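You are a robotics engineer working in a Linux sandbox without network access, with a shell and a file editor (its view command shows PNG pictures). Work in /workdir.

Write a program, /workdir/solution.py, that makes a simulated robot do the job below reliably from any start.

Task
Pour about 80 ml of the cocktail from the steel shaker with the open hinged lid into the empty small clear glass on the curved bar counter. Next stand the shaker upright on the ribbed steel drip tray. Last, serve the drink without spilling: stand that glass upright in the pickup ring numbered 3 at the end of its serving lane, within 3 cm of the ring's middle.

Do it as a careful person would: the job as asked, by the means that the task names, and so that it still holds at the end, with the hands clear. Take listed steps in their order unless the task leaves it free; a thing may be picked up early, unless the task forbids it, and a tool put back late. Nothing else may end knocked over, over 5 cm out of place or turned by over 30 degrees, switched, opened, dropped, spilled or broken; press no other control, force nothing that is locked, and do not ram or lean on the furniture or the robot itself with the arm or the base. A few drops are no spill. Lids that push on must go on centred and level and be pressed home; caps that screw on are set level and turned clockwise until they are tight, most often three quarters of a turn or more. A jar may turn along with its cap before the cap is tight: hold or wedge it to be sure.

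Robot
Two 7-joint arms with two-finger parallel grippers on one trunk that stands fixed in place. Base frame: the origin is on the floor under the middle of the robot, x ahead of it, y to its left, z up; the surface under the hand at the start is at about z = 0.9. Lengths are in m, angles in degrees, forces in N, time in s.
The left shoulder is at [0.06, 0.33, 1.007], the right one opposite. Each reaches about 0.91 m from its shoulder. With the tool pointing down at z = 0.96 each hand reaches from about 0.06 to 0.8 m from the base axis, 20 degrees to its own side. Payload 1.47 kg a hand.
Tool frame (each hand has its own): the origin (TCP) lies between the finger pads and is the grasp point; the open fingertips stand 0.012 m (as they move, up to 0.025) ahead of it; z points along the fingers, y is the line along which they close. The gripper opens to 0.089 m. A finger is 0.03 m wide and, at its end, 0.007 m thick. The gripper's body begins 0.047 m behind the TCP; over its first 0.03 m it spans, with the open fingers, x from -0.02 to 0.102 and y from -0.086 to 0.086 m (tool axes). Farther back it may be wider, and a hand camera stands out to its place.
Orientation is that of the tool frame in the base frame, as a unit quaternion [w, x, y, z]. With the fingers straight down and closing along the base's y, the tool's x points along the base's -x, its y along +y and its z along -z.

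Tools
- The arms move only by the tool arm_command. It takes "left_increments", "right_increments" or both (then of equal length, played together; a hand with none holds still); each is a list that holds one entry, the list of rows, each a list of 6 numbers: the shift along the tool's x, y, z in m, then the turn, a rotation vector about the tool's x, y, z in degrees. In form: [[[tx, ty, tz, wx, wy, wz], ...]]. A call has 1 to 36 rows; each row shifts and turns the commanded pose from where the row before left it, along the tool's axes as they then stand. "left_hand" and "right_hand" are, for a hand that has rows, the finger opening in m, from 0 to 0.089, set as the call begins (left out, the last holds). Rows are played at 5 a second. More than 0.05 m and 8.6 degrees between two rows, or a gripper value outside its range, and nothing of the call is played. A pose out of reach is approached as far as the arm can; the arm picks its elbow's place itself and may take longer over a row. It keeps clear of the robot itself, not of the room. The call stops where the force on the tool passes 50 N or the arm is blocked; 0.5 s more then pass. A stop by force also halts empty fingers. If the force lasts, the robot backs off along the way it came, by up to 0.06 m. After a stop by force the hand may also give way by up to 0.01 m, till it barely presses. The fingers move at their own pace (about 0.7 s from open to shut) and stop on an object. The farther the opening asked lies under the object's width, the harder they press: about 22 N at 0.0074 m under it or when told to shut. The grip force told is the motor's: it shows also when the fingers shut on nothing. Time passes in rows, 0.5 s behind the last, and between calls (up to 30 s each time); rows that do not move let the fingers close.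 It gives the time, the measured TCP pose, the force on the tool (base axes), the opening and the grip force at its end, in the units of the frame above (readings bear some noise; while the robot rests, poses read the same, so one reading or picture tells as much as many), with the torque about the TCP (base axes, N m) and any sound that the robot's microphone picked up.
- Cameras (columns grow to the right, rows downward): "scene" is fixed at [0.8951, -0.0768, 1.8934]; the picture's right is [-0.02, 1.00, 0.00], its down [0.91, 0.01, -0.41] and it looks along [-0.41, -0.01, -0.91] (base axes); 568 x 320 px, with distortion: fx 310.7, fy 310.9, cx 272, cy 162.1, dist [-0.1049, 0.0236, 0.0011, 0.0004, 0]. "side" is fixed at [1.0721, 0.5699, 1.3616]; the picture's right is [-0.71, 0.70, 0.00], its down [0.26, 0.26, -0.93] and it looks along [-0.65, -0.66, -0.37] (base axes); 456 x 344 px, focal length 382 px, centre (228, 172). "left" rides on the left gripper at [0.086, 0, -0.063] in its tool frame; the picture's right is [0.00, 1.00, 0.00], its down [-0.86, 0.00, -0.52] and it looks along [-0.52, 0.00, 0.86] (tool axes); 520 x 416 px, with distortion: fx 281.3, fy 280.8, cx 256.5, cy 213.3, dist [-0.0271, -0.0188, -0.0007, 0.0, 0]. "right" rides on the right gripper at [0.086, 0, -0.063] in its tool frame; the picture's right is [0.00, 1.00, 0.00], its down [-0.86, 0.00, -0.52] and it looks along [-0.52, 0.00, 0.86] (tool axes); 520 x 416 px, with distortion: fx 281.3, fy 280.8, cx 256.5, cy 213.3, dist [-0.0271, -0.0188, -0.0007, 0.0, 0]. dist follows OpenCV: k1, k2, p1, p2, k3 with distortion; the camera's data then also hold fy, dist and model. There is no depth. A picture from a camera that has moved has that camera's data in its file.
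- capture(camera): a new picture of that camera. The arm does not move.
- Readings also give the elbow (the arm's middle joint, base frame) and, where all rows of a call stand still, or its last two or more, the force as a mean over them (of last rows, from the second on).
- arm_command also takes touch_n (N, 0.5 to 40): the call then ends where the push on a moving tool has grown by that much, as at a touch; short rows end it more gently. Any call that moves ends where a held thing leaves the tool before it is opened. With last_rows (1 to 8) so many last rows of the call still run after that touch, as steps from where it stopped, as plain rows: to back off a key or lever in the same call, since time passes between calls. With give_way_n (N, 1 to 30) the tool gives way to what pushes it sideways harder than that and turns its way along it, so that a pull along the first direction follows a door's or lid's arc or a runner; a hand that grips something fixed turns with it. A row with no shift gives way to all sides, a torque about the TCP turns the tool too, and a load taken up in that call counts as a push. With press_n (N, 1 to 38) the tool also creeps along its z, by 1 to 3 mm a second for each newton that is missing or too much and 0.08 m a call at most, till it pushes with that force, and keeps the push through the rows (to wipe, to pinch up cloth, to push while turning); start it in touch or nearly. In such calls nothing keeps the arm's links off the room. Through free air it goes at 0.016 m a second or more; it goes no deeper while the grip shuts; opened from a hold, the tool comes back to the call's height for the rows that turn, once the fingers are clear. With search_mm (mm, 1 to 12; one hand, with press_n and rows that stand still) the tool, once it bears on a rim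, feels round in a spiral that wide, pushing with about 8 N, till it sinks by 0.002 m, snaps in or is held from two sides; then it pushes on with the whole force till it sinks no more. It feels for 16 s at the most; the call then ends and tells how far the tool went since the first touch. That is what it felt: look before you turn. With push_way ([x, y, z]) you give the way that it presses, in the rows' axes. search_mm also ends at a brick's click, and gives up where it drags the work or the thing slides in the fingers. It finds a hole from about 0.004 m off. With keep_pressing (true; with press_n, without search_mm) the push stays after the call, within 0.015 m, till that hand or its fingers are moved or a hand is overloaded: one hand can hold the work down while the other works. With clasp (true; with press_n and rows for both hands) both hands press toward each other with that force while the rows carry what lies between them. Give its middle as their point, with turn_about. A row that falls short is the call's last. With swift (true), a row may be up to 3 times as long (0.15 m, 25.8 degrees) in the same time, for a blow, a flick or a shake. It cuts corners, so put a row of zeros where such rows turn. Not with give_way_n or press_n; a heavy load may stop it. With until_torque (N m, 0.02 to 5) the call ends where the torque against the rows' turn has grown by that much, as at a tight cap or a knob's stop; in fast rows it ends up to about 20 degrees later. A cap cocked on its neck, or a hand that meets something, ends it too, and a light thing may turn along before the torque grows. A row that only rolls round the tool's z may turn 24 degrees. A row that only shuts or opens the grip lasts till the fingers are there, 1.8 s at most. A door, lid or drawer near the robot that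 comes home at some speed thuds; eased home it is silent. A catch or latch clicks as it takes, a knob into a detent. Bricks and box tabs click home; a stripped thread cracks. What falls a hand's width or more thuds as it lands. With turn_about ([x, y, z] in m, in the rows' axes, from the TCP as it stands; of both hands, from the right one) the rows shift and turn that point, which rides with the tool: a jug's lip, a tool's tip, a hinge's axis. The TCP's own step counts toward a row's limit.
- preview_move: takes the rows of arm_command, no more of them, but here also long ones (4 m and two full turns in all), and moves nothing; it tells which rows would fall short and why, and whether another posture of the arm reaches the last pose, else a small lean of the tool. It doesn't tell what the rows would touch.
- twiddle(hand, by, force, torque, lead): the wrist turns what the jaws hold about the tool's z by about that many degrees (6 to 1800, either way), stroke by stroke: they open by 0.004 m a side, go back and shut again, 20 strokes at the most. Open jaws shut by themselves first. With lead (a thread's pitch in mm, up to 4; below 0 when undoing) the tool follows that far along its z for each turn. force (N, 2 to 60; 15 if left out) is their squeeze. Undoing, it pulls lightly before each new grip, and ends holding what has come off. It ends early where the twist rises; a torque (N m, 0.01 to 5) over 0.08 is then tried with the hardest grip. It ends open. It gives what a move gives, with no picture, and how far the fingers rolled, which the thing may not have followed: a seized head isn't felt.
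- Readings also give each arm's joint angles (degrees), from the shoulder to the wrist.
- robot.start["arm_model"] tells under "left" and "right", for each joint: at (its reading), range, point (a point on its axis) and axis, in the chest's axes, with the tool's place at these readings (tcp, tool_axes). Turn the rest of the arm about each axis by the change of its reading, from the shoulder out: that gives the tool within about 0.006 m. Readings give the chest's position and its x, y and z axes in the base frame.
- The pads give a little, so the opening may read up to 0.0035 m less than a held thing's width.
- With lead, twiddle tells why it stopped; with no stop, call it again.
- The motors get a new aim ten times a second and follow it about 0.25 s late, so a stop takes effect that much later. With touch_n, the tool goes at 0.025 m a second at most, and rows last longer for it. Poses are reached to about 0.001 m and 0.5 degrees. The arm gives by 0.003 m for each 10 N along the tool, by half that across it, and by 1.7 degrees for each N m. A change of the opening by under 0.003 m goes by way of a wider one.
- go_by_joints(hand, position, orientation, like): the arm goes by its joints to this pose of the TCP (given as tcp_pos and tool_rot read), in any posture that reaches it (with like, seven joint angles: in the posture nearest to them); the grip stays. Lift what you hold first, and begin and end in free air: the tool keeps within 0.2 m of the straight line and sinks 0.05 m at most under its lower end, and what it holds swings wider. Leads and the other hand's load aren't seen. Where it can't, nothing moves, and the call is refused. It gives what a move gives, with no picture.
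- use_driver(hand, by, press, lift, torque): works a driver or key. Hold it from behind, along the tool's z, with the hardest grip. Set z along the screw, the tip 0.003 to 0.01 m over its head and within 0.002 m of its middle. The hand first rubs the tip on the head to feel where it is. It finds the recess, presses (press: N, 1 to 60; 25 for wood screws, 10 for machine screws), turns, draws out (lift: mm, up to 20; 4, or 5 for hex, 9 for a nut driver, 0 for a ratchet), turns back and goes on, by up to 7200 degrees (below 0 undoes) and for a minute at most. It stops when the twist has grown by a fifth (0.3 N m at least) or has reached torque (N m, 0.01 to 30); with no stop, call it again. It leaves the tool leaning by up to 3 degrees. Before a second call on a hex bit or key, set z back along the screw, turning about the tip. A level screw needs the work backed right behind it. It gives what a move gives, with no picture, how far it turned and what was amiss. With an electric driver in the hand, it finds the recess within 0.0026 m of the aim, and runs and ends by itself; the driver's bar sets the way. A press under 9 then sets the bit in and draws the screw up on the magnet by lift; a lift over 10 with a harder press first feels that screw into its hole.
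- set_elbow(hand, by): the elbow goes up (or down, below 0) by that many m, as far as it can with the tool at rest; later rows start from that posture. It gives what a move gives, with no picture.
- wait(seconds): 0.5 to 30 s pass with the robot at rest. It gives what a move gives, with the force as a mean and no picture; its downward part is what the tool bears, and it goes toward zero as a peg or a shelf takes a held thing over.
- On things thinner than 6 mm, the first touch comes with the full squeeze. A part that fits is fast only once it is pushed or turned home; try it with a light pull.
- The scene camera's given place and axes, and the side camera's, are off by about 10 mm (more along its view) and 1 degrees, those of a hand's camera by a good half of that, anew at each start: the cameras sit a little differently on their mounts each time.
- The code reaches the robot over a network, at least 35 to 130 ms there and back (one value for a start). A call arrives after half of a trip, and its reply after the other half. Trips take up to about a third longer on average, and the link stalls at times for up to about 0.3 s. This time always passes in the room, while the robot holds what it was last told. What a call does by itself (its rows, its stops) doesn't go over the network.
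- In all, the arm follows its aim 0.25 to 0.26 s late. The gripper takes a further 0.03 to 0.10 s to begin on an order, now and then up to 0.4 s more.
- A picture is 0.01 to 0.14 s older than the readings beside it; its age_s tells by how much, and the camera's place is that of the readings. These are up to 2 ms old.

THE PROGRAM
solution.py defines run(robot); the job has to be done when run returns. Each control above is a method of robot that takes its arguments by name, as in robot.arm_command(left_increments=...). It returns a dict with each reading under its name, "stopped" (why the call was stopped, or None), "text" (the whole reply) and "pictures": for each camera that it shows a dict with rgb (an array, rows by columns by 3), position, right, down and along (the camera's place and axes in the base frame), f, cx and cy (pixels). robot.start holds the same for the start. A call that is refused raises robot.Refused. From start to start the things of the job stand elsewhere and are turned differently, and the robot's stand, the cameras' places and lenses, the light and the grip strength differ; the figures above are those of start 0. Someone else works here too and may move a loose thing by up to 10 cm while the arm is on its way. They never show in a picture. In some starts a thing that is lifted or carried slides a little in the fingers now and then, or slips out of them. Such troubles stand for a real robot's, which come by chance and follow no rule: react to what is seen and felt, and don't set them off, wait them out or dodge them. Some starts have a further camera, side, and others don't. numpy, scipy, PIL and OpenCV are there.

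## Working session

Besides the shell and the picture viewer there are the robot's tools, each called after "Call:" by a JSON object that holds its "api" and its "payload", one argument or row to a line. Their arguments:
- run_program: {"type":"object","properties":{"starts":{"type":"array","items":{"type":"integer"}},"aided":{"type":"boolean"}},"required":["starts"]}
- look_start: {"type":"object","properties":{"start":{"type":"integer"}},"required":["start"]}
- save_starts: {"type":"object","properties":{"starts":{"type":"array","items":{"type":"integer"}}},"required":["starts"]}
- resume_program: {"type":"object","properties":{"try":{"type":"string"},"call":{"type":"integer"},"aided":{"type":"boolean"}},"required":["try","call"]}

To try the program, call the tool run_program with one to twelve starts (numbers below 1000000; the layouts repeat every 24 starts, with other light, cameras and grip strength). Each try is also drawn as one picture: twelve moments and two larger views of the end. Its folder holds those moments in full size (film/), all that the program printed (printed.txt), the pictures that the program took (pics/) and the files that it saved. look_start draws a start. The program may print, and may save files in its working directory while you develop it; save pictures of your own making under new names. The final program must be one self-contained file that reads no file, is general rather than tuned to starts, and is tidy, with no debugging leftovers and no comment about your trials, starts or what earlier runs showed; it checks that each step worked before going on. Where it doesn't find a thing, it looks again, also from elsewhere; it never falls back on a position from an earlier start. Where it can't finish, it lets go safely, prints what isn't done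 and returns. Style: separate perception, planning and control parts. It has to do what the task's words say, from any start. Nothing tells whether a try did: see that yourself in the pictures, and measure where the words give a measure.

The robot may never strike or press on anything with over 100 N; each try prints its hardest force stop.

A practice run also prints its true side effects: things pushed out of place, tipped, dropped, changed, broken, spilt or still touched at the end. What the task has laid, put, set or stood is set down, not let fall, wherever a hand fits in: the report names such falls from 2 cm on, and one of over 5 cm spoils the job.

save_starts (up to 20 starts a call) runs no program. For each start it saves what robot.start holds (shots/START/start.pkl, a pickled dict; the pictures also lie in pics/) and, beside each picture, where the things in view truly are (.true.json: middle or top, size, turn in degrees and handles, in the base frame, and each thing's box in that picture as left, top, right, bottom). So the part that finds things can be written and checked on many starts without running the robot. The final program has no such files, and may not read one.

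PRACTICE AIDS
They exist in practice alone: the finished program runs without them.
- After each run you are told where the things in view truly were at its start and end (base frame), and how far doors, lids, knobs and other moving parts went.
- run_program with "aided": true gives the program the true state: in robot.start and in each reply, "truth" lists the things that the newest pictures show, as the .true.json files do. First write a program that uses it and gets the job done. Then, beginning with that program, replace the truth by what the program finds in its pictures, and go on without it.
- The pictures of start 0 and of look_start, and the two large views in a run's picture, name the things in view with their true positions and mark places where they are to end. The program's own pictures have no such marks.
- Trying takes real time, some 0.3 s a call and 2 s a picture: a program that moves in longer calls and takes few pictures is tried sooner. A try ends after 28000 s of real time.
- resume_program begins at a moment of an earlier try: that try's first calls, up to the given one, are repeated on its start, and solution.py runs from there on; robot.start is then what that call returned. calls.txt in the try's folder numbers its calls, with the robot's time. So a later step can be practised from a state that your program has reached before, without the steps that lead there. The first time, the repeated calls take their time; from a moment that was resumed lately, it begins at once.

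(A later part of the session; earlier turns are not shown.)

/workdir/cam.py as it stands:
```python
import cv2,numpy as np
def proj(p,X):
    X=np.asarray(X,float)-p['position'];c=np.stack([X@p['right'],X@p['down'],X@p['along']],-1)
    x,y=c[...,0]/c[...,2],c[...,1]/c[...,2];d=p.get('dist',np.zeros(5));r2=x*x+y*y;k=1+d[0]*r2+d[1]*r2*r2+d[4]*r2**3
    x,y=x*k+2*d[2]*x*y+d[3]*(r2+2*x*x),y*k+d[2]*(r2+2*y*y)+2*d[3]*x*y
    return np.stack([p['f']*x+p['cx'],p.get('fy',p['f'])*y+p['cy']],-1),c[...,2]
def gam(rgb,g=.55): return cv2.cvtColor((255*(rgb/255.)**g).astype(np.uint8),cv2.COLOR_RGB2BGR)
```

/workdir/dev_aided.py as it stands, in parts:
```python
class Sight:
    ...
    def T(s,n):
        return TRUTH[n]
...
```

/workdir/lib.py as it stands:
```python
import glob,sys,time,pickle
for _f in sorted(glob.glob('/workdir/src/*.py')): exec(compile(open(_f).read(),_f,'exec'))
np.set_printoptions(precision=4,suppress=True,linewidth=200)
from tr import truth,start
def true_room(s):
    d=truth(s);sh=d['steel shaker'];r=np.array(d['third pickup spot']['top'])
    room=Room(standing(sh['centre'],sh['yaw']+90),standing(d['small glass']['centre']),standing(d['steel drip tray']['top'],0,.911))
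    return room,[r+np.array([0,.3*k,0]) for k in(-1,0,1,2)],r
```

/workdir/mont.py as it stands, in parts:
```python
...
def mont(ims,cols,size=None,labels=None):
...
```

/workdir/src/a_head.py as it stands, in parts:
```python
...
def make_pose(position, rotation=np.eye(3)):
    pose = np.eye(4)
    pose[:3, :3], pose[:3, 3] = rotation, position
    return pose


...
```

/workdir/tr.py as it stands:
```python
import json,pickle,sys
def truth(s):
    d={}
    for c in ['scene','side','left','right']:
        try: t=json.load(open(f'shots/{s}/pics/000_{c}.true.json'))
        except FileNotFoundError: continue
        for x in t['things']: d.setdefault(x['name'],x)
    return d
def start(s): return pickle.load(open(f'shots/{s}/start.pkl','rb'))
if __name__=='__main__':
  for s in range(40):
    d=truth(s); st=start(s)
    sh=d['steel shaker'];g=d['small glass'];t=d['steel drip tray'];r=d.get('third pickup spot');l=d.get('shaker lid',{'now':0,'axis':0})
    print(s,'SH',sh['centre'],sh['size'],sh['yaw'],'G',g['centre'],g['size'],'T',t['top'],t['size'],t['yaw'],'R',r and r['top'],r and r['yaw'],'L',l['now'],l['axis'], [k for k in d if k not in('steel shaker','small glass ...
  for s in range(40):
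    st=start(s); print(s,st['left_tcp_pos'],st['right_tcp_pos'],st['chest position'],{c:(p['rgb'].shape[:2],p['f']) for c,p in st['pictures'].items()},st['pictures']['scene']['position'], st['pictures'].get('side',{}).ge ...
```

Call:
{"api": "run_program", "payload": {
  "starts": [48,56,53,43],
  "aided": true
}}

```text
start 48: the program ran to its end; ended at 330 s after 142 calls; force stops 0; side effects: none; picture: runs/009_start48/film.png
truly, at the start (base frame, m): steel shaker middle [0.503, 0.182, 0.983], turned 95.0 degrees; small glass middle [0.669, -0.293, 0.943], turned 104.0 degrees; steel drip tray top [0.51, -0.231, 0.91], turned -90.0 degrees; third pickup spot top [0.792, 0.124, 0.9], turned 174.0 degrees; shaker lid middle [0.432, 0.176, 1.112], turned to 115.2 degrees (shut 0.0, open 120.0); steel drip tray middle [0.51, -0.231, 0.905], turned -90.0 degrees
truly, at the end (base frame, m): steel shaker middle [0.51, -0.23, 0.994], turned 0.0 degrees; small glass middle [0.794, 0.123, 0.943], turned 149.0 degrees; steel drip tray top [0.51, -0.231, 0.91], turned -90.0 degrees; third pickup spot top [0.792, 0.124, 0.9], turned 174.0 degrees
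truly, parts that move: shaker lid turns from 0 (shut) to 120 (open) degrees: 115.2 at the start, 108.3 to 115.4 on the way, 108.3 at the end
t=32 call 29 step glass right  [0.68 0.06 0.9 ] m 0.028
Setback: the glass has been moved.
t=62 call 36 step glass right  [0.68 0.06 0.9 ] m 0.038
STOP 48 put_down>lower_to_touch stopped in row 11 (right hand): the force on the tool changed by as much as was asked; the commanded pose now lies on the row's line, as far along as the tool got
t=104 call 53 step shaker right pours [ 0.51  -0.231  0.911] m 0.020
JOINTS off 69 [ 94. -77. -67. 108. -22.  57. -50.] [ -6.  16.  -6.   1.  22.  -3. -15.]
w0 3.54 71.5:5 73.0:-11 74.5:14 76.0:-4 77.5:30 77.5:32 81.0:75 STOP 111 put_down>lower_to_touch stopped in row 10 (right hand): the force on the tool changed by as much as was asked; the commanded pose now lies on the row's line, as far along as the tool got
t=283 call 116 step glass left  [0.792 0.124 0.9  ] m 0.044
STOP 136 put_down>lower_to_touch stopped in row 11 (left hand): the force on the tool changed by as much as was asked; the commanded pose now lies on the row's line, as far along as the tool got
Done: 75 ml served.
sim 330 s, real 948 s, cpu 53 s, 143 calls

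start 56: the program ran to its end; ended at 386 s after 144 calls; force stops 0; side effects: none; picture: runs/009_start56/film.png
truly, at the start (base frame, m): steel shaker middle [0.935, 0.169, 0.983], turned 121.0 degrees; small glass middle [0.91, -0.15, 0.943], turned 70.0 degrees; steel drip tray top [0.708, -0.06, 0.91], turned -90.0 degrees; third pickup spot top [0.842, 0.224, 0.9], turned 174.0 degrees
truly, at the end (base frame, m): steel shaker middle [0.708, -0.058, 0.994], turned 111.0 degrees; small glass middle [0.824, 0.227, 0.943], turned 96.0 degrees; steel drip tray top [0.708, -0.06, 0.91], turned -90.0 degrees; third pickup spot top [0.842, 0.224, 0.9], turned 174.0 degrees
truly, parts that move: shaker lid turns from 0 (shut) to 120 (open) degrees: 115.2 at the start, 111.3 to 118.5 on the way, 111.3 at the end
t=33 call 28 step glass right  [0.68 0.18 0.9 ] m 0.033
Setback: the glass has been moved.
t=69 call 37 step glass right  [0.68 0.18 0.9 ] m 0.033
STOP 49 put_down>lower_to_touch stopped in row 11 (right hand): the force on the tool changed by as much as was asked; the commanded pose now lies on the row's line, as far along as the tool got
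t=120 call 54 step shaker left pours [ 0.708 -0.06   0.911] m 0.011
JOINTS off 59 [-27.  47.  58.  62.   4.  19. -44.] [ 12.  -8. -25.  -3.  35.   5. -19.]
Setback: the left arm did not reach its posture: it took another.
t=150 call 61 step shaker left pours [ 0.708 -0.06   0.911] m 0.011
w0 3.52 71.5:-1 73.0:-9 74.5:-11 76.0:3 77.5:28 79.0:29 79.0:30 82.6:91 STOP 116 put_down>lower_to_touch stopped in row 10 (left hand): the force on the tool changed by as much as was asked; the commanded pose now lies on the row's line, as far along as the tool got
t=344 call 121 step glass left  [0.842 0.224 0.9  ] m 0.044
STOP 138 put_down>lower_to_touch stopped in row 2 (left hand): the force on the tool changed by as much as was asked; the commanded pose now lies on the row's line, as far along as the tool got
Done: 91 ml served.
sim 386 s, real 1151 s, cpu 94 s, 145 calls

start 53: the program ran to its end; ended at 449 s after 173 calls; force stops 0; side effects: none; picture: runs/009_start53/film.png
truly, at the start (base frame, m): steel shaker middle [0.466, 0.031, 0.983], turned 81.0 degrees; small glass middle [0.632, 0.001, 0.943], turned -107.0 degrees; steel drip tray top [0.359, -0.21, 0.91], turned -90.0 degrees; third pickup spot top [0.792, 0.074, 0.9], turned 174.0 degrees; shaker lid middle [0.396, 0.042, 1.112], turned to 115.2 degrees (shut 0.0, open 120.0); steel drip tray middle [0.359, -0.21, 0.905], turned -90.0 degrees
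truly, at the end (base frame, m): steel shaker middle [0.361, -0.211, 0.994], turned 97.0 degrees; small glass middle [0.792, 0.075, 0.943], turned -96.0 degrees; steel drip tray top [0.359, -0.21, 0.91], turned -90.0 degrees; third pickup spot top [0.792, 0.074, 0.9], turned 174.0 degrees
truly, parts that move: shaker lid turns from 0 (shut) to 120 (open) degrees: 115.2 at the start, 109.3 to 115.2 on the way, 109.5 at the end
t=33 call 28 step shaker left pours [ 0.359 -0.21   0.911] m 0.020
w0 3.50 71.5:-16 73.0:-6 74.5:4 76.0:-20 77.5:19 79.0:40 79.0:64 80.1:59 STOP 85 put_down>lower_to_touch stopped in row 11 (left hand): the force on the tool changed by as much as was asked; the commanded pose now lies on the row's line, as far along as the tool got
t=219 call 90 step shaker left pours [ 0.359 -0.21   0.911] m 0.020
w0 2.93 71.5:13 73.0:6 74.5:10 76.0:2 77.5:1 79.0:13 80.5:7 82.0:32 82.0:32 82.0:21 STOP 148 put_down>lower_to_touch stopped in row 12 (left hand): the force on the tool changed by as much as was asked; the commanded pose now lies on the row's line, as far along as the tool got
t=409 call 153 step glass left  [0.792 0.074 0.9  ] m 0.044
STOP 166 put_down>lower_to_touch stopped in row 11 (left hand): the force on the tool changed by as much as was asked; the commanded pose now lies on the row's line, as far along as the tool got
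Done: 81 ml served.
sim 449 s, real 1403 s, cpu 34 s, 174 calls

start 43: the program ran to its end; ended at 108 s after 51 calls; force stops 0; side effects: none; picture: runs/009_start43/film.png
truly, at the start (base frame, m): steel shaker middle [0.415, 0.299, 0.983], turned -175.0 degrees; small glass middle [0.708, -0.092, 0.943], turned 163.0 degrees; steel drip tray top [0.454, -0.16, 0.91], turned -90.0 degrees; third pickup spot top [0.792, 0.124, 0.9], turned 174.0 degrees; shaker lid middle [0.422, 0.228, 1.112], turned to 115.6 degrees (shut 0.0, open 120.0); steel drip tray middle [0.454, -0.16, 0.905], turned -90.0 degrees
truly, at the end (base frame, m): steel shaker middle [0.415, 0.299, 0.983], turned -175.0 degrees; small glass middle [0.708, -0.092, 0.943], turned 163.0 degrees; steel drip tray top [0.454, -0.16, 0.91], turned -90.0 degrees; third pickup spot top [0.792, 0.124, 0.9], turned 174.0 degrees; shaker lid middle [0.422, 0.228, 1.112], turned to 115.6 degrees (shut 0.0, open 120.0)
truly, parts that move: shaker lid turns from 0 (shut) to 120 (open) degrees: 115.6 at the start, 115.6 to 115.6 on the way, 115.6 at the end
t=32 call 28 step shaker left pours [ 0.454 -0.16   0.911] m 0.020
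JOINTS off 29 [ 35. -68. -44. 128.  -1.  58. -40.] [-30.  22.   9.  -2.  36.   9. -28.]
Setback: the left arm did not reach its posture: it took another.
t=45 call 31 step shaker left pours [ 0.454 -0.16   0.911] m 0.020
JOINTS off 31 [ 27. -63. -43. 128.  20.  66. -63.] [-20.  15.   5.  -2.  19.  10. -15.]
JOINTS off 32 [ 49. -80. -50. 131.   6.  64. -57.] [-39.  39.   8.  -4.  43.  23. -36.]
Setback: the left arm did not reach its posture: it took another.
t=55 call 34 step shaker left pours [ 0.454 -0.16   0.911] m 0.020
JOINTS off 34 [ 30. -61. -47. 129.  27.  76. -75.] [-18.  14.   5.  -2.  15.  11. -13.]
JOINTS off 35 [ 49. -80. -50. 131.   6.  64. -57.] [-39.  39.   8.  -4.  43.  23. -36.]
Setback: the left arm did not reach its posture: it took another.
t=65 call 37 step shaker left pours [ 0.454 -0.16   0.911] m 0.020
JOINTS off 37 [ 30. -61. -47. 129.  27.  76. -75.] [-18.  15.   5.  -2.  15.  11. -13.]
JOINTS off 38 [ 49. -80. -50. 131.   6.  64. -57.] [-39.  39.   8.  -4.  43.  23. -36.]
Setback: the left arm did not reach its posture: it took another.
t=75 call 40 step shaker left pours [ 0.454 -0.16   0.911] m 0.020
JOINTS off 40 [ 30. -61. -47. 129.  27.  76. -75.] [-18.  14.   5.  -2.  15.  11. -13.]
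JOINTS off 41 [ 49. -80. -50. 131.   6.  64. -57.] [-39.  39.   8.  -4.  43.  23. -36.]
Setback: the left arm did not reach its posture: it took another.
t=84 call 43 step shaker left pours [ 0.454 -0.16   0.911] m 0.020
JOINTS off 43 [ 30. -61. -47. 129.  27.  76. -75.] [-18.  14.   5.  -2.  15.  11. -13.]
JOINTS off 44 [ 49. -80. -50. 131.   6.  64. -57.] [-39.  39.   8.  -4.  43.  23. -36.]
Setback: the left arm did not reach its posture: it took another.
t=94 call 46 step shaker left pours [ 0.454 -0.16   0.911] m 0.020
JOINTS off 46 [ 30. -61. -47. 129.  27.  76. -75.] [-18.  15.   5.  -2.  14.  11. -13.]
JOINTS off 47 [ 49. -80. -50. 131.   6.  64. -57.] [-39.  39.   8.  -4.  43.  23. -36.]
Setback: the left arm did not reach its posture: it took another.
Stopped: a step failed time after time.
Not done: pouring the drink; standing the shaker on the tray; serving the glass in ring 3.
sim 108 s, real 229 s, cpu 60 s, 52 calls
```

```bash
cd /workdir && cat > lg.py <<'PYEOF'
import sys,pickle,numpy as np
np.set_printoptions(precision=3,suppress=True,linewidth=220)
L=pickle.load(open(sys.argv[1]+'/log.pkl','rb'));a,b=int(sys.argv[2]),int(sys.argv[3])
for i,e in list(enumerate(L))[a:b]:
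    A=e['args'];h=A.get('hand') or A.get('camera') or ('left' if 'left_increments' in A else 'right' if 'right_increments' in A else '');s=e['state'];T=e['truth']
    o='%d t%.0f %s %s %s'%(i,s['time_s'],e['name'][:7],h[:5],e['tag'][-28:])
    if h in('left','right') and e['name']!='capture': o+=' %s w%.4f F%.1f'%(np.array(s[h+'_tcp_pos']),s[h+'_grip_width'],s[h+'_contact_force'][2])
    if e['name']=='wait': o+=' %s s %.2f %.2f'%(A['seconds'],s['left_mean force'][2],s['right_mean force'][2])
    for n in('steel shaker','small glass'):
        if n in T: o+=' |%s %s t%s'%(n[6],np.array(T[n]['centre']),T[n].get('tilt'))
    print(o,(s['stopped'] or '')[:40] if e['name']!='capture' else '')
PYEOF
python lg.py runs/009_start56 27 38; echo; python lg.py runs/009_start56 124 144; echo;  python lg.py runs/009_start48 28 38
```

```text
27 t33 go_by_j right ansit>try_transit>go_through [ 0.421 -0.619  1.299] w0.0891 F-0.3 |s [0.935 0.169 0.983] t0 |g [ 0.91  -0.15   0.943] t0 
28 t54 go_by_j right ansit>try_transit>go_through [ 0.592 -0.507  1.344] w0.0891 F0.5 |s [0.935 0.169 0.983] t0 |g [ 0.91  -0.15   0.943] t0 
29 t56 go_by_j right ansit>try_transit>go_through [ 0.736 -0.346  1.315] w0.0891 F-0.2 |s [0.935 0.169 0.983] t0 |g [ 0.91  -0.15   0.943] t0 
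30 t57 go_by_j right ansit>try_transit>go_through [ 0.829 -0.166  1.23 ] w0.0891 F0.1 |s [0.935 0.169 0.983] t0 |g [ 0.91  -0.15   0.943] t0 
31 t57 capture right _p>approach>sight_of |s [0.935 0.169 0.983] t0 |g [ 0.91  -0.15   0.943] t0 
32 t62 arm_com right _p>approach>move [ 0.828 -0.169  0.967] w0.0891 F3.4 |s [0.935 0.169 0.983] t0 |g [ 0.872 -0.187  0.949] t42 
33 t62 capture right _p>approach>sight_of |s [0.935 0.169 0.983] t0 |g [ 0.872 -0.185  0.95 ] t32 
34 t66 arm_com right ver>free_hand>draw_back>move [ 0.788 -0.178  0.962] w0.0891 F-0.8 |s [0.935 0.169 0.983] t0 |g [ 0.848 -0.194  0.943] t0 
35 t69 arm_com right ver>free_hand>draw_back>move [ 0.786 -0.179  1.227] w0.0891 F-0.1 |s [0.935 0.169 0.983] t0 |g [ 0.848 -0.194  0.943] t0 
36 t69 capture right recover>sight_of |s [0.935 0.169 0.983] t0 |g [ 0.848 -0.194  0.943] t0 
37 t90 go_by_j right ansit>try_transit>go_through [ 0.765 -0.207  1.229] w0.0891 F0.0 |s [0.935 0.169 0.983] t0 |g [ 0.848 -0.194  0.943] t0 

124 t354 go_by_j left ansit>try_transit>go_through [0.692 0.022 1.285] w0.0889 F1.0 |s [ 0.708 -0.058  0.994] t0 |g [0.679 0.18  0.943] t0 
125 t355 go_by_j left ansit>try_transit>go_through [0.656 0.075 1.32 ] w0.0889 F0.1 |s [ 0.708 -0.058  0.994] t0 |g [0.679 0.18  0.943] t0 
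126 t357 go_by_j left ansit>try_transit>go_through [0.598 0.199 1.23 ] w0.0889 F-0.1 |s [ 0.708 -0.058  0.994] t0 |g [0.679 0.18  0.943] t0 
127 t357 capture left _p>approach>sight_of |s [ 0.708 -0.058  0.994] t0 |g [0.679 0.18  0.943] t0 
128 t363 arm_com left _p>approach>move [0.596 0.201 0.958] w0.0889 F-0.7 |s [ 0.708 -0.058  0.994] t0 |g [0.679 0.18  0.943] t0 
129 t363 capture left _p>approach>sight_of |s [ 0.708 -0.058  0.994] t0 |g [0.679 0.18  0.943] t0 
130 t365 arm_com left _p>approach>move [0.633 0.192 0.962] w0.0889 F0.2 |s [ 0.708 -0.058  0.994] t0 |g [0.679 0.18  0.943] t0 
131 t365 capture left _p>approach>sight_of |s [ 0.708 -0.058  0.994] t0 |g [0.679 0.18  0.943] t0 
132 t367 arm_com left _p>approach>move [0.675 0.181 0.96 ] w0.0889 F0.3 |s [ 0.708 -0.058  0.994] t0 |g [0.679 0.18  0.943] t0 
133 t369 arm_com left pick_up>grasp>set_fingers [0.675 0.181 0.96 ] w0.0743 F0.4 |s [ 0.708 -0.058  0.994] t0 |g [0.679 0.18  0.943] t0 
134 t371 arm_com left _p>pick_up>move [0.675 0.18  0.988] w0.0756 F-2.7 |s [ 0.708 -0.058  0.994] t0 |g [0.668 0.182 0.948] t8 
135 t371 capture left _p>pick_up>check_grip |s [ 0.708 -0.058  0.994] t0 |g [0.668 0.182 0.948] t8 
136 t374 arm_com left _p>carry>move [0.839 0.225 0.986] w0.0756 F4.4 |s [ 0.708 -0.058  0.994] t0 |g [0.831 0.226 0.946] t8 
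137 t374 capture left _p>put_down>check_grip |s [ 0.708 -0.058  0.994] t0 |g [0.831 0.226 0.946] t8 
138 t375 arm_com left put_down>lower_to_touch [0.839 0.225 0.986] w0.0756 F0.8 |s [ 0.708 -0.058  0.994] t0 |g [0.832 0.226 0.946] t8 stopped in row 2 (left hand): the force 
139 t377 arm_com left put_down>let_go>set_fingers [0.839 0.225 0.986] w0.0889 F-0.5 |s [ 0.708 -0.058  0.994] t0 |g [0.824 0.227 0.943] t0 
140 t380 arm_com left put_down>draw_back>move [0.763 0.236 0.986] w0.0889 F-0.6 |s [ 0.708 -0.058  0.994] t0 |g [0.824 0.227 0.943] t0 
141 t383 arm_com left put_down>draw_back>move [0.763 0.235 1.23 ] w0.0889 F2.0 |s [ 0.708 -0.058  0.994] t0 |g [0.824 0.227 0.943] t0 
142 t383 capture left _p>sight_of |s [ 0.708 -0.058  0.994] t0 |g [0.824 0.227 0.943] t0 
143 t385 go_by_j left ansit>try_transit>go_through [0.625 0.452 1.314] w0.0889 F-0.3 |s [ 0.708 -0.058  0.994] t0 |g [0.824 0.227 0.943] t0 

28 t32 go_by_j right ansit>try_transit>go_through [ 0.42  -0.62   1.299] w0.0890 F0.1 |s [0.503 0.182 0.983] t0 |g [ 0.669 -0.293  0.943] t0 
29 t50 go_by_j right ansit>try_transit>go_through [ 0.529 -0.467  1.283] w0.0890 F0.5 |s [0.503 0.182 0.983] t0 |g [ 0.669 -0.293  0.943] t0 
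30 t52 go_by_j right ansit>try_transit>go_through [ 0.585 -0.299  1.23 ] w0.0890 F-0.6 |s [0.503 0.182 0.983] t0 |g [ 0.669 -0.293  0.943] t0 
31 t52 capture right _p>approach>sight_of |s [0.503 0.182 0.983] t0 |g [ 0.669 -0.293  0.943] t0 
32 t58 arm_com right _p>approach>move [ 0.585 -0.297  0.96 ] w0.0890 F0.0 |s [0.503 0.182 0.983] t0 |g [ 0.742 -0.307  0.943] t0 
33 t58 capture right _p>approach>sight_of |s [0.503 0.182 0.983] t0 |g [ 0.742 -0.307  0.943] t0 
34 t62 arm_com right ver>free_hand>draw_back>move [ 0.585 -0.297  1.23 ] w0.0890 F0.8 |s [0.503 0.182 0.983] t0 |g [ 0.742 -0.307  0.943] t0 
35 t62 capture right recover>sight_of |s [0.503 0.182 0.983] t0 |g [ 0.742 -0.307  0.943] t0 
36 t76 go_by_j right ansit>try_transit>go_through [ 0.658 -0.31   1.23 ] w0.0890 F-0.3 |s [0.503 0.182 0.983] t0 |g [ 0.742 -0.307  0.943] t0 
37 t76 capture right _p>approach>sight_of |s [0.503 0.182 0.983] t0 |g [ 0.742 -0.307  0.943] t0 
```

View /workdir/runs/009_start56/film.png

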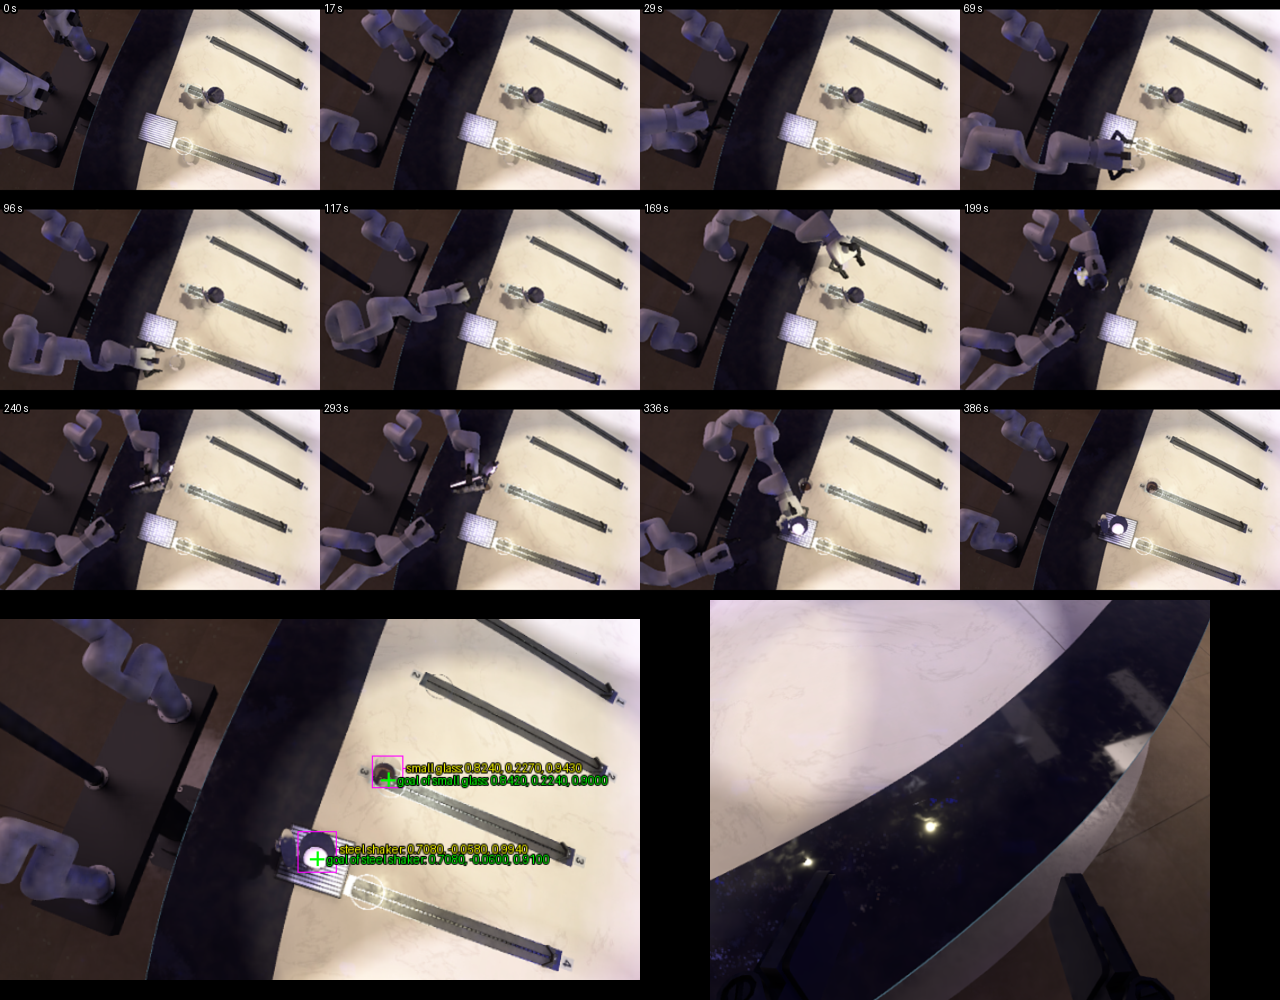

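```bash
cd /workdir && cat > inh.py <<'PYEOF'
from lib import *
def tool(s,h): return make_pose(s[h+'_tcp_pos'],Rotation.from_quat(np.roll(s[h+'_tool_rot'],-1)).as_matrix())
for d in sys.argv[1:]:
    L=pickle.load(open(d+'/log.pkl','rb'));print(d);prev={}
    for i,e in enumerate(L):
        if not e['job'] or e['name']=='capture': continue
        for h,(n,g) in e['job']['loads'].items():
            if n is None: prev.pop(h,None);continue
            t=e['truth']['steel shaker' if n=='shaker' else 'small glass'];T=tool(e['state'],h)
            c=(np.array(t['centre'])-T[:3,3])@T[:3,:3];w=e['state'][h+'_grip_width']
            if h not in prev or np.linalg.norm(c-prev[h][0])>.0025 or abs(w-prev[h][1])>.0004:
                print('  ',i,'t%.0f'%e['state']['time_s'],n,e['tag'][-24:],(c*1000).round(),'w %.4f'%w,'tilt',t['tilt'],'foot',t['foot_top_z'][0]);prev[h]=(c,w)
PYEOF
python inh.py runs/009_start{48,53,56}; python lg.py runs/009_start53 55 82 | cut -c1-150
```

```text
runs/009_start48
   44 t89 glass _p>pick_up>move [-14.  -0.  12.] w 0.0758 tilt 0 foot 0.928
   65 t132 shaker _p>pick_up>move [-16.   0.  11.] w 0.0793 tilt 0 foot 0.927
   132 t313 glass _p>pick_up>move [-14.  -0.  13.] w 0.0751 tilt 0 foot 0.926
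runs/009_start53
   39 t61 shaker _p>pick_up>move [-15.  -0.  11.] w 0.0792 tilt 0 foot 0.926
   80 t204 shaker t>try_transit>go_through [-15.  -0.  11.] w 0.0785 tilt 0 foot 0.932
   97 t239 shaker _p>pick_up>move [-14.   0.  11.] w 0.0793 tilt 0 foot 0.928
   162 t429 glass _p>pick_up>move [-12.   1.  13.] w 0.0741 tilt 0 foot 0.927
runs/009_start56
   45 t104 glass _p>pick_up>move [-13.   0.  12.] w 0.0745 tilt 0 foot 0.927
   70 t185 shaker _p>pick_up>move [-16.  -0.  11.] w 0.0792 tilt 0 foot 0.926
   134 t371 glass _p>pick_up>move [-38.  -0.  13.] w 0.0756 tilt 8 foot 0.899
55 t111 arm_com left pour>tip>move [ 0.583 -0.072  1.036] w0.0792 F-3.4 |s [ 0.581 -0.09   1.031] t73 |g [0.632 0.001 0.943] t0 
56 t113 wait  _p>pour>tip>weigh 1.0 s -3.62 -0.24 |s [ 0.581 -0.089  1.031] t73 |g [0.632 0.001 0.943] t0 
57 t118 wait  _p>pour>tip>weigh 4.0 s -3.56 0.03 |s [ 0.581 -0.089  1.031] t73 |g [0.632 0.001 0.943] t0 
58 t120 arm_com left pour>tip>move [ 0.584 -0.072  1.036] w0.0792 F-3.1 |s [ 0.581 -0.09   1.032] t74 |g [0.632 0.001 0.943] t0 
59 t121 wait  _p>pour>tip>weigh 1.0 s -3.66 -0.17 |s [ 0.581 -0.09   1.032] t74 |g [0.632 0.001 0.943] t0 
60 t126 wait  _p>pour>tip>weigh 4.0 s -3.46 -0.06 |s [ 0.581 -0.09   1.032] t74 |g [0.632 0.001 0.943] t0 
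61 t128 arm_com left pour>tip>move [ 0.584 -0.07   1.036] w0.0792 F-2.6 |s [ 0.582 -0.088  1.032] t76 |g [0.632 0.001 0.943] t0 
62 t129 wait  _p>pour>tip>weigh 1.0 s -3.68 -0.30 |s [ 0.582 -0.088  1.032] t76 |g [0.632 0.001 0.943] t0 
63 t134 wait  _p>pour>tip>weigh 4.0 s -3.70 0.02 |s [ 0.582 -0.088  1.032] t76 |g [0.632 0.001 0.943] t0 
64 t136 arm_com left pour>tip>move [ 0.585 -0.07   1.038] w0.0792 F-3.9 |s [ 0.582 -0.088  1.034] t77 |g [0.632 0.001 0.943] t0 
65 t137 wait  _p>pour>tip>weigh 1.0 s -3.34 -0.15 |s [ 0.582 -0.088  1.034] t77 |g [0.632 0.001 0.943] t0 
66 t142 wait  _p>pour>tip>weigh 4.0 s -3.31 0.02 |s [ 0.582 -0.088  1.034] t77 |g [0.632 0.001 0.943] t0 
67 t144 arm_com left pour>tip>move [ 0.586 -0.068  1.038] w0.0792 F-3.9 |s [ 0.583 -0.087  1.035] t79 |g [0.632 0.001 0.943] t0 
68 t146 wait  _p>pour>tip>weigh 1.0 s -3.24 -0.13 |s [ 0.583 -0.087  1.035] t79 |g [0.632 0.001 0.943] t0 
69 t150 wait  _p>pour>tip>weigh 4.0 s -3.11 0.01 |s [ 0.583 -0.087  1.035] t79 |g [0.632 0.001 0.943] t0 
70 t166 wait  _p>pour>tip>weigh 15.0 s -2.87 0.04 |s [ 0.583 -0.087  1.035] t79 |g [0.632 0.001 0.943] t0 
71 t168 arm_com left pour>tip>move [ 0.586 -0.069  1.039] w0.0792 F-3.0 |s [ 0.583 -0.087  1.036] t80 |g [0.632 0.001 0.943] t0 
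72 t174 wait  _p>pour>tip>weigh 6.0 s -2.76 -0.07 |s [ 0.583 -0.087  1.036] t80 |g [0.632 0.001 0.943] t0 
73 t190 wait  _p>pour>tip>weigh 15.0 s -2.92 0.00 |s [ 0.583 -0.087  1.036] t80 |g [0.632 0.001 0.943] t0 
74 t193 arm_com left pour>tip>move [ 0.58  -0.079  1.039] w0.0792 F-3.4 |s [ 0.578 -0.095  1.03 ] t60 |g [0.632 0.001 0.943] t0 
75 t197 arm_com left pour>tip>move [ 0.556 -0.12   1.032] w0.0792 F-3.0 |s [ 0.562 -0.123  1.015] t0 |g [0.632 0.001 0.943] t0 
76 t197 capture right _p>pour>tip |s [ 0.562 -0.123  1.015] t0 |g [0.632 0.001 0.943] t0 
77 t197 capture left pour>tip>check_grip |s [ 0.562 -0.123  1.016] t0 |g [0.632 0.001 0.943] t0 
78 t201 go_by_j right ansit>try_transit>go_through [ 0.468 -0.21   1.338] w0.0888 F-0.4 |s [ 0.562 -0.123  1.015] t0 |g [0.632 0.001 0.943] t0 
79 t202 go_by_j right ansit>try_transit>go_through [ 0.486 -0.422  1.33 ] w0.0888 F0.0 |s [ 0.562 -0.123  1.015] t0 |g [0.632 0.001 0.943] t0 
80 t204 go_by_j right ansit>try_transit>go_through [ 0.421 -0.619  1.3  ] w0.0888 F0.7 |s [ 0.563 -0.123  1.015] t0 |g [0.632 0.001 0.943] t0 
81 t204 capture right _p>carry>sight_of_tray |s [ 0.563 -0.123  1.015] t0 |g [0.632 0.001 0.943] t0 
```

```bash
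cd /workdir && cat > wn.py <<'PYEOF'
import pickle,sys,numpy as np,collections
D=collections.defaultdict(list)
for d in sys.argv[1:]:
    L=pickle.load(open(d+'/log.pkl','rb'))
    for e in L:
        if e['name']=='wait':
            for h in('left','right'):
                f=e['reply'][h+'_mean force']
                if f[2]>-1.2: D[e['args']['seconds']].append(f)
                else: D[-e['args']['seconds']].append([f[0],f[1],0])
for k in sorted(D):
    a=np.array(D[k]);print(k,len(a),a.mean(0).round(3),np.sqrt((a**2).mean(0)).round(3),'white %.3f'%(.5/np.sqrt(10*abs(k))))
PYEOF
python wn.py runs/009_start{48,53,56}; for s in 48 56; do python lg.py runs/009_start$s 60 115 | grep wait | awk '{printf "%s %s %s/%s; ", $14, $5,$7,$8}'; echo; done
```

```text
-20.0 4 [-0.012  0.     0.   ] [0.037 0.03  0.   ] white 0.035
-15.0 8 [ 0.002 -0.006  0.   ] [0.048 0.05  0.   ] white 0.041
-6.0 4 [-0.035  0.048  0.   ] [0.076 0.076 0.   ] white 0.065
-4.0 25 [ 0.02  -0.013  0.   ] [0.088 0.077 0.   ] white 0.079
-1.0 25 [0.03  0.003 0.   ] [0.128 0.109 0.   ] white 0.158
1.0 25 [ 0.014  0.009 -0.074] [0.159 0.125 0.139] white 0.158
4.0 25 [ 0.007 -0.023  0.033] [0.07  0.07  0.081] white 0.079
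6.0 4 [ 0.02   0.027 -0.018] [0.044 0.047 0.047] white 0.065
15.0 8 [-0.004 -0.003 -0.012] [0.034 0.043 0.038] white 0.041
20.0 4 [-0.02  -0.01  -0.015] [0.048 0.027 0.038] white 0.035
|g 20.0 -0.07/-3.54; |g 1.0 -0.10/-3.45; |g 4.0 0.08/-3.49; |g 1.0 -0.24/-3.62; |g 4.0 -0.02/-3.65; |g 1.0 0.13/-3.43; |g 4.0 0.16/-3.40; |g 1.0 -0.26/-3.48; |g 4.0 0.05/-3.58; |g 1.0 0.02/-3.39; |g 4.0 0.21/-3.25; |g 15.0 0.01/-3.23; |g 6.0 -0.05/-2.89; |g 15.0 -0.04/-2.80; 
|g 20.0 -3.52/0.01; |g 1.0 -3.52/0.02; |g 4.0 -3.53/-0.07; |g 1.0 -3.37/-0.04; |g 4.0 -3.61/-0.07; |g 1.0 -3.44/-0.02; |g 4.0 -3.63/0.14; t76 1.0 -3.29/0.16; t76 4.0 -3.49/0.03; |g 1.0 -3.50/-0.04; |g 4.0 -3.25/-0.04; |g 1.0 -3.28/-0.09; |g 4.0 -3.24/0.02; |g 15.0 -3.23/-0.02; |g 6.0 -2.70/0.02; |g 15.0 -2.63/-0.09; 
```

```bash
cd /workdir && cat > sh2.py <<'PYEOF'
import sys,pickle
from cam import *;from mont import *
L=pickle.load(open(sys.argv[1]+'/log.pkl','rb'))
P=[(i,c,p,e['tag']) for i,e in enumerate(L) for c,p in e['reply'].get('pictures',{}).items() if i>0]
a,b=int(sys.argv[2]),int(sys.argv[3]);P=P[a:b]
cv2.imwrite('v/a.png',mont([gam(p['rgb'],.7) for i,c,p,t in P],int(sys.argv[4]),(390,312),['%d %s %s'%(i,c[0],t[-22:]) for i,c,p,t in P]))
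PYEOF
python sh2.py runs/009_start48 0 30 5
```

```text
(no output)
```

View /workdir/v/a.png

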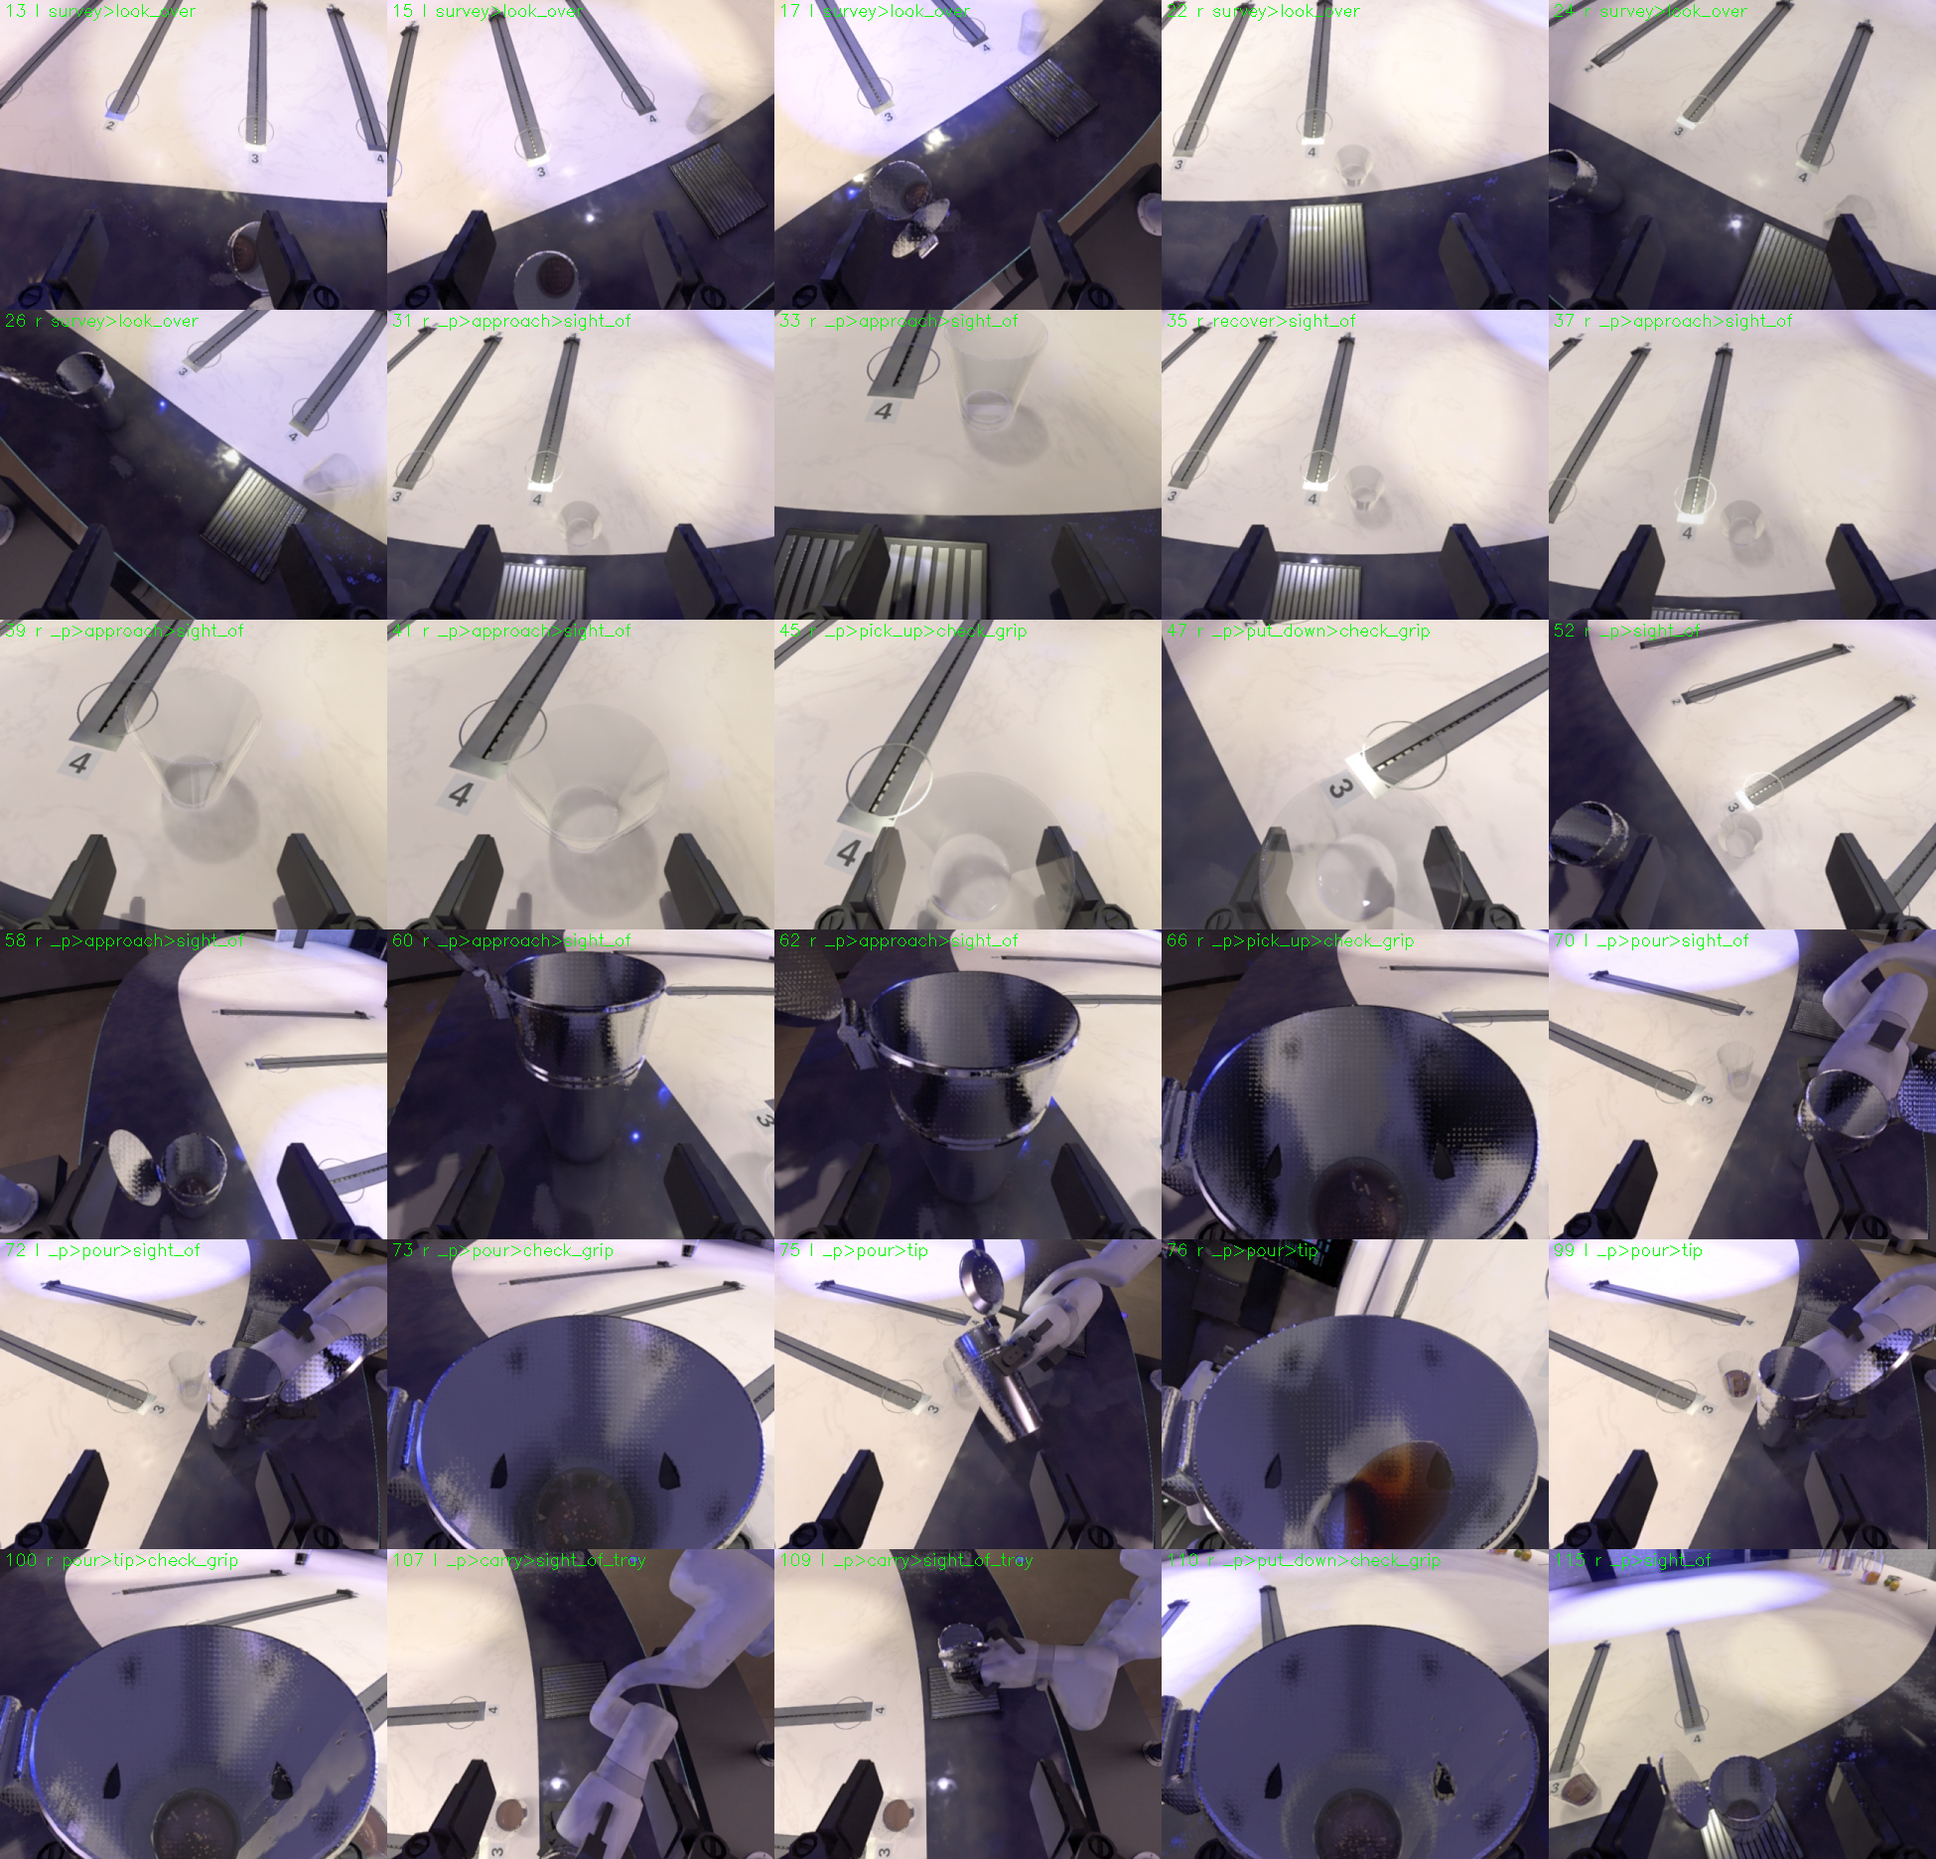

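```bash
cd /workdir && sed -n 70,80p runs/009_start48/calls.txt | cut -c1-160; python - <<'PYEOF'
from lib import *
L=pickle.load(open('runs/009_start48/log.pkl','rb'))
e=L[73];print(e['tag'],e['job'],e['state']['right_tcp_pos'],e['state']['right_tool_rot'],e['state']['left_tcp_pos'])
e=L[74];print(e['tag'],e['state']['right_tcp_pos'],e['truth']['steel shaker'])
PYEOF
```

```text
70 138.2 s capture
71 140.6 s arm_command
72 140.7 s capture
73 140.7 s capture
74 147.5 s arm_command
75 147.6 s capture
76 147.6 s capture
77 168.2 s wait
78 171.5 s arm_command
79 173.1 s wait
80 177.6 s wait
_p>pour>check_grip {'shaker': array([[-0.9962,  0.0872,  0.    ,  0.503 ],
       [-0.0872, -0.9962,  0.    ,  0.182 ],
       [ 0.    ,  0.    ,  1.    ,  0.9   ],
       [ 0.    ,  0.    ,  0.    ,  1.    ]]), 'glass': array([[ 1.   , -0.   ,  0.   ,  0.681],
       [ 0.   ,  1.   ,  0.   ,  0.06 ],
       [ 0.   ,  0.   ,  1.   ,  0.9  ],
       [ 0.   ,  0.   ,  0.   ,  1.   ]]), 'tray': array([[ 1.   , -0.   ,  0.   ,  0.51 ],
       [ 0.   ,  1.   ,  0.   , -0.231],
       [ 0.   ,  0.   ,  1.   ,  0.911],
       [ 0.   ,  0.   ,  0.   ,  1.   ]]), 'ring': array([0.792, 0.124, 0.9  ]), 'loads': {'left': (None, None), 'right': ('shaker', array([[-0.1029, -0.2374,  0.966 , -0.0956],
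       [-0.9269,  0.3753, -0.0065,  0.001 ],
       [-0.361 , -0.896 , -0.2586,  0.0322],
       [ 0.    ,  0.    ,  0.    ,  1.    ]]))}} [0.5668, 0.1446, 1.0319] [-0.263, 0.716, 0.342, 0.549] [0.5861, 0.3134, 1.1656]
pour>tip>move [0.6044, 0.1129, 1.0397] {'name': 'steel shaker', 'centre': [0.596, 0.129, 1.032], 'size': [0.086, 0.084, 0.165], 'yaw': 60.0, 'tilt': 66, 'foot_top_z': [0.948, 1.116]}
```

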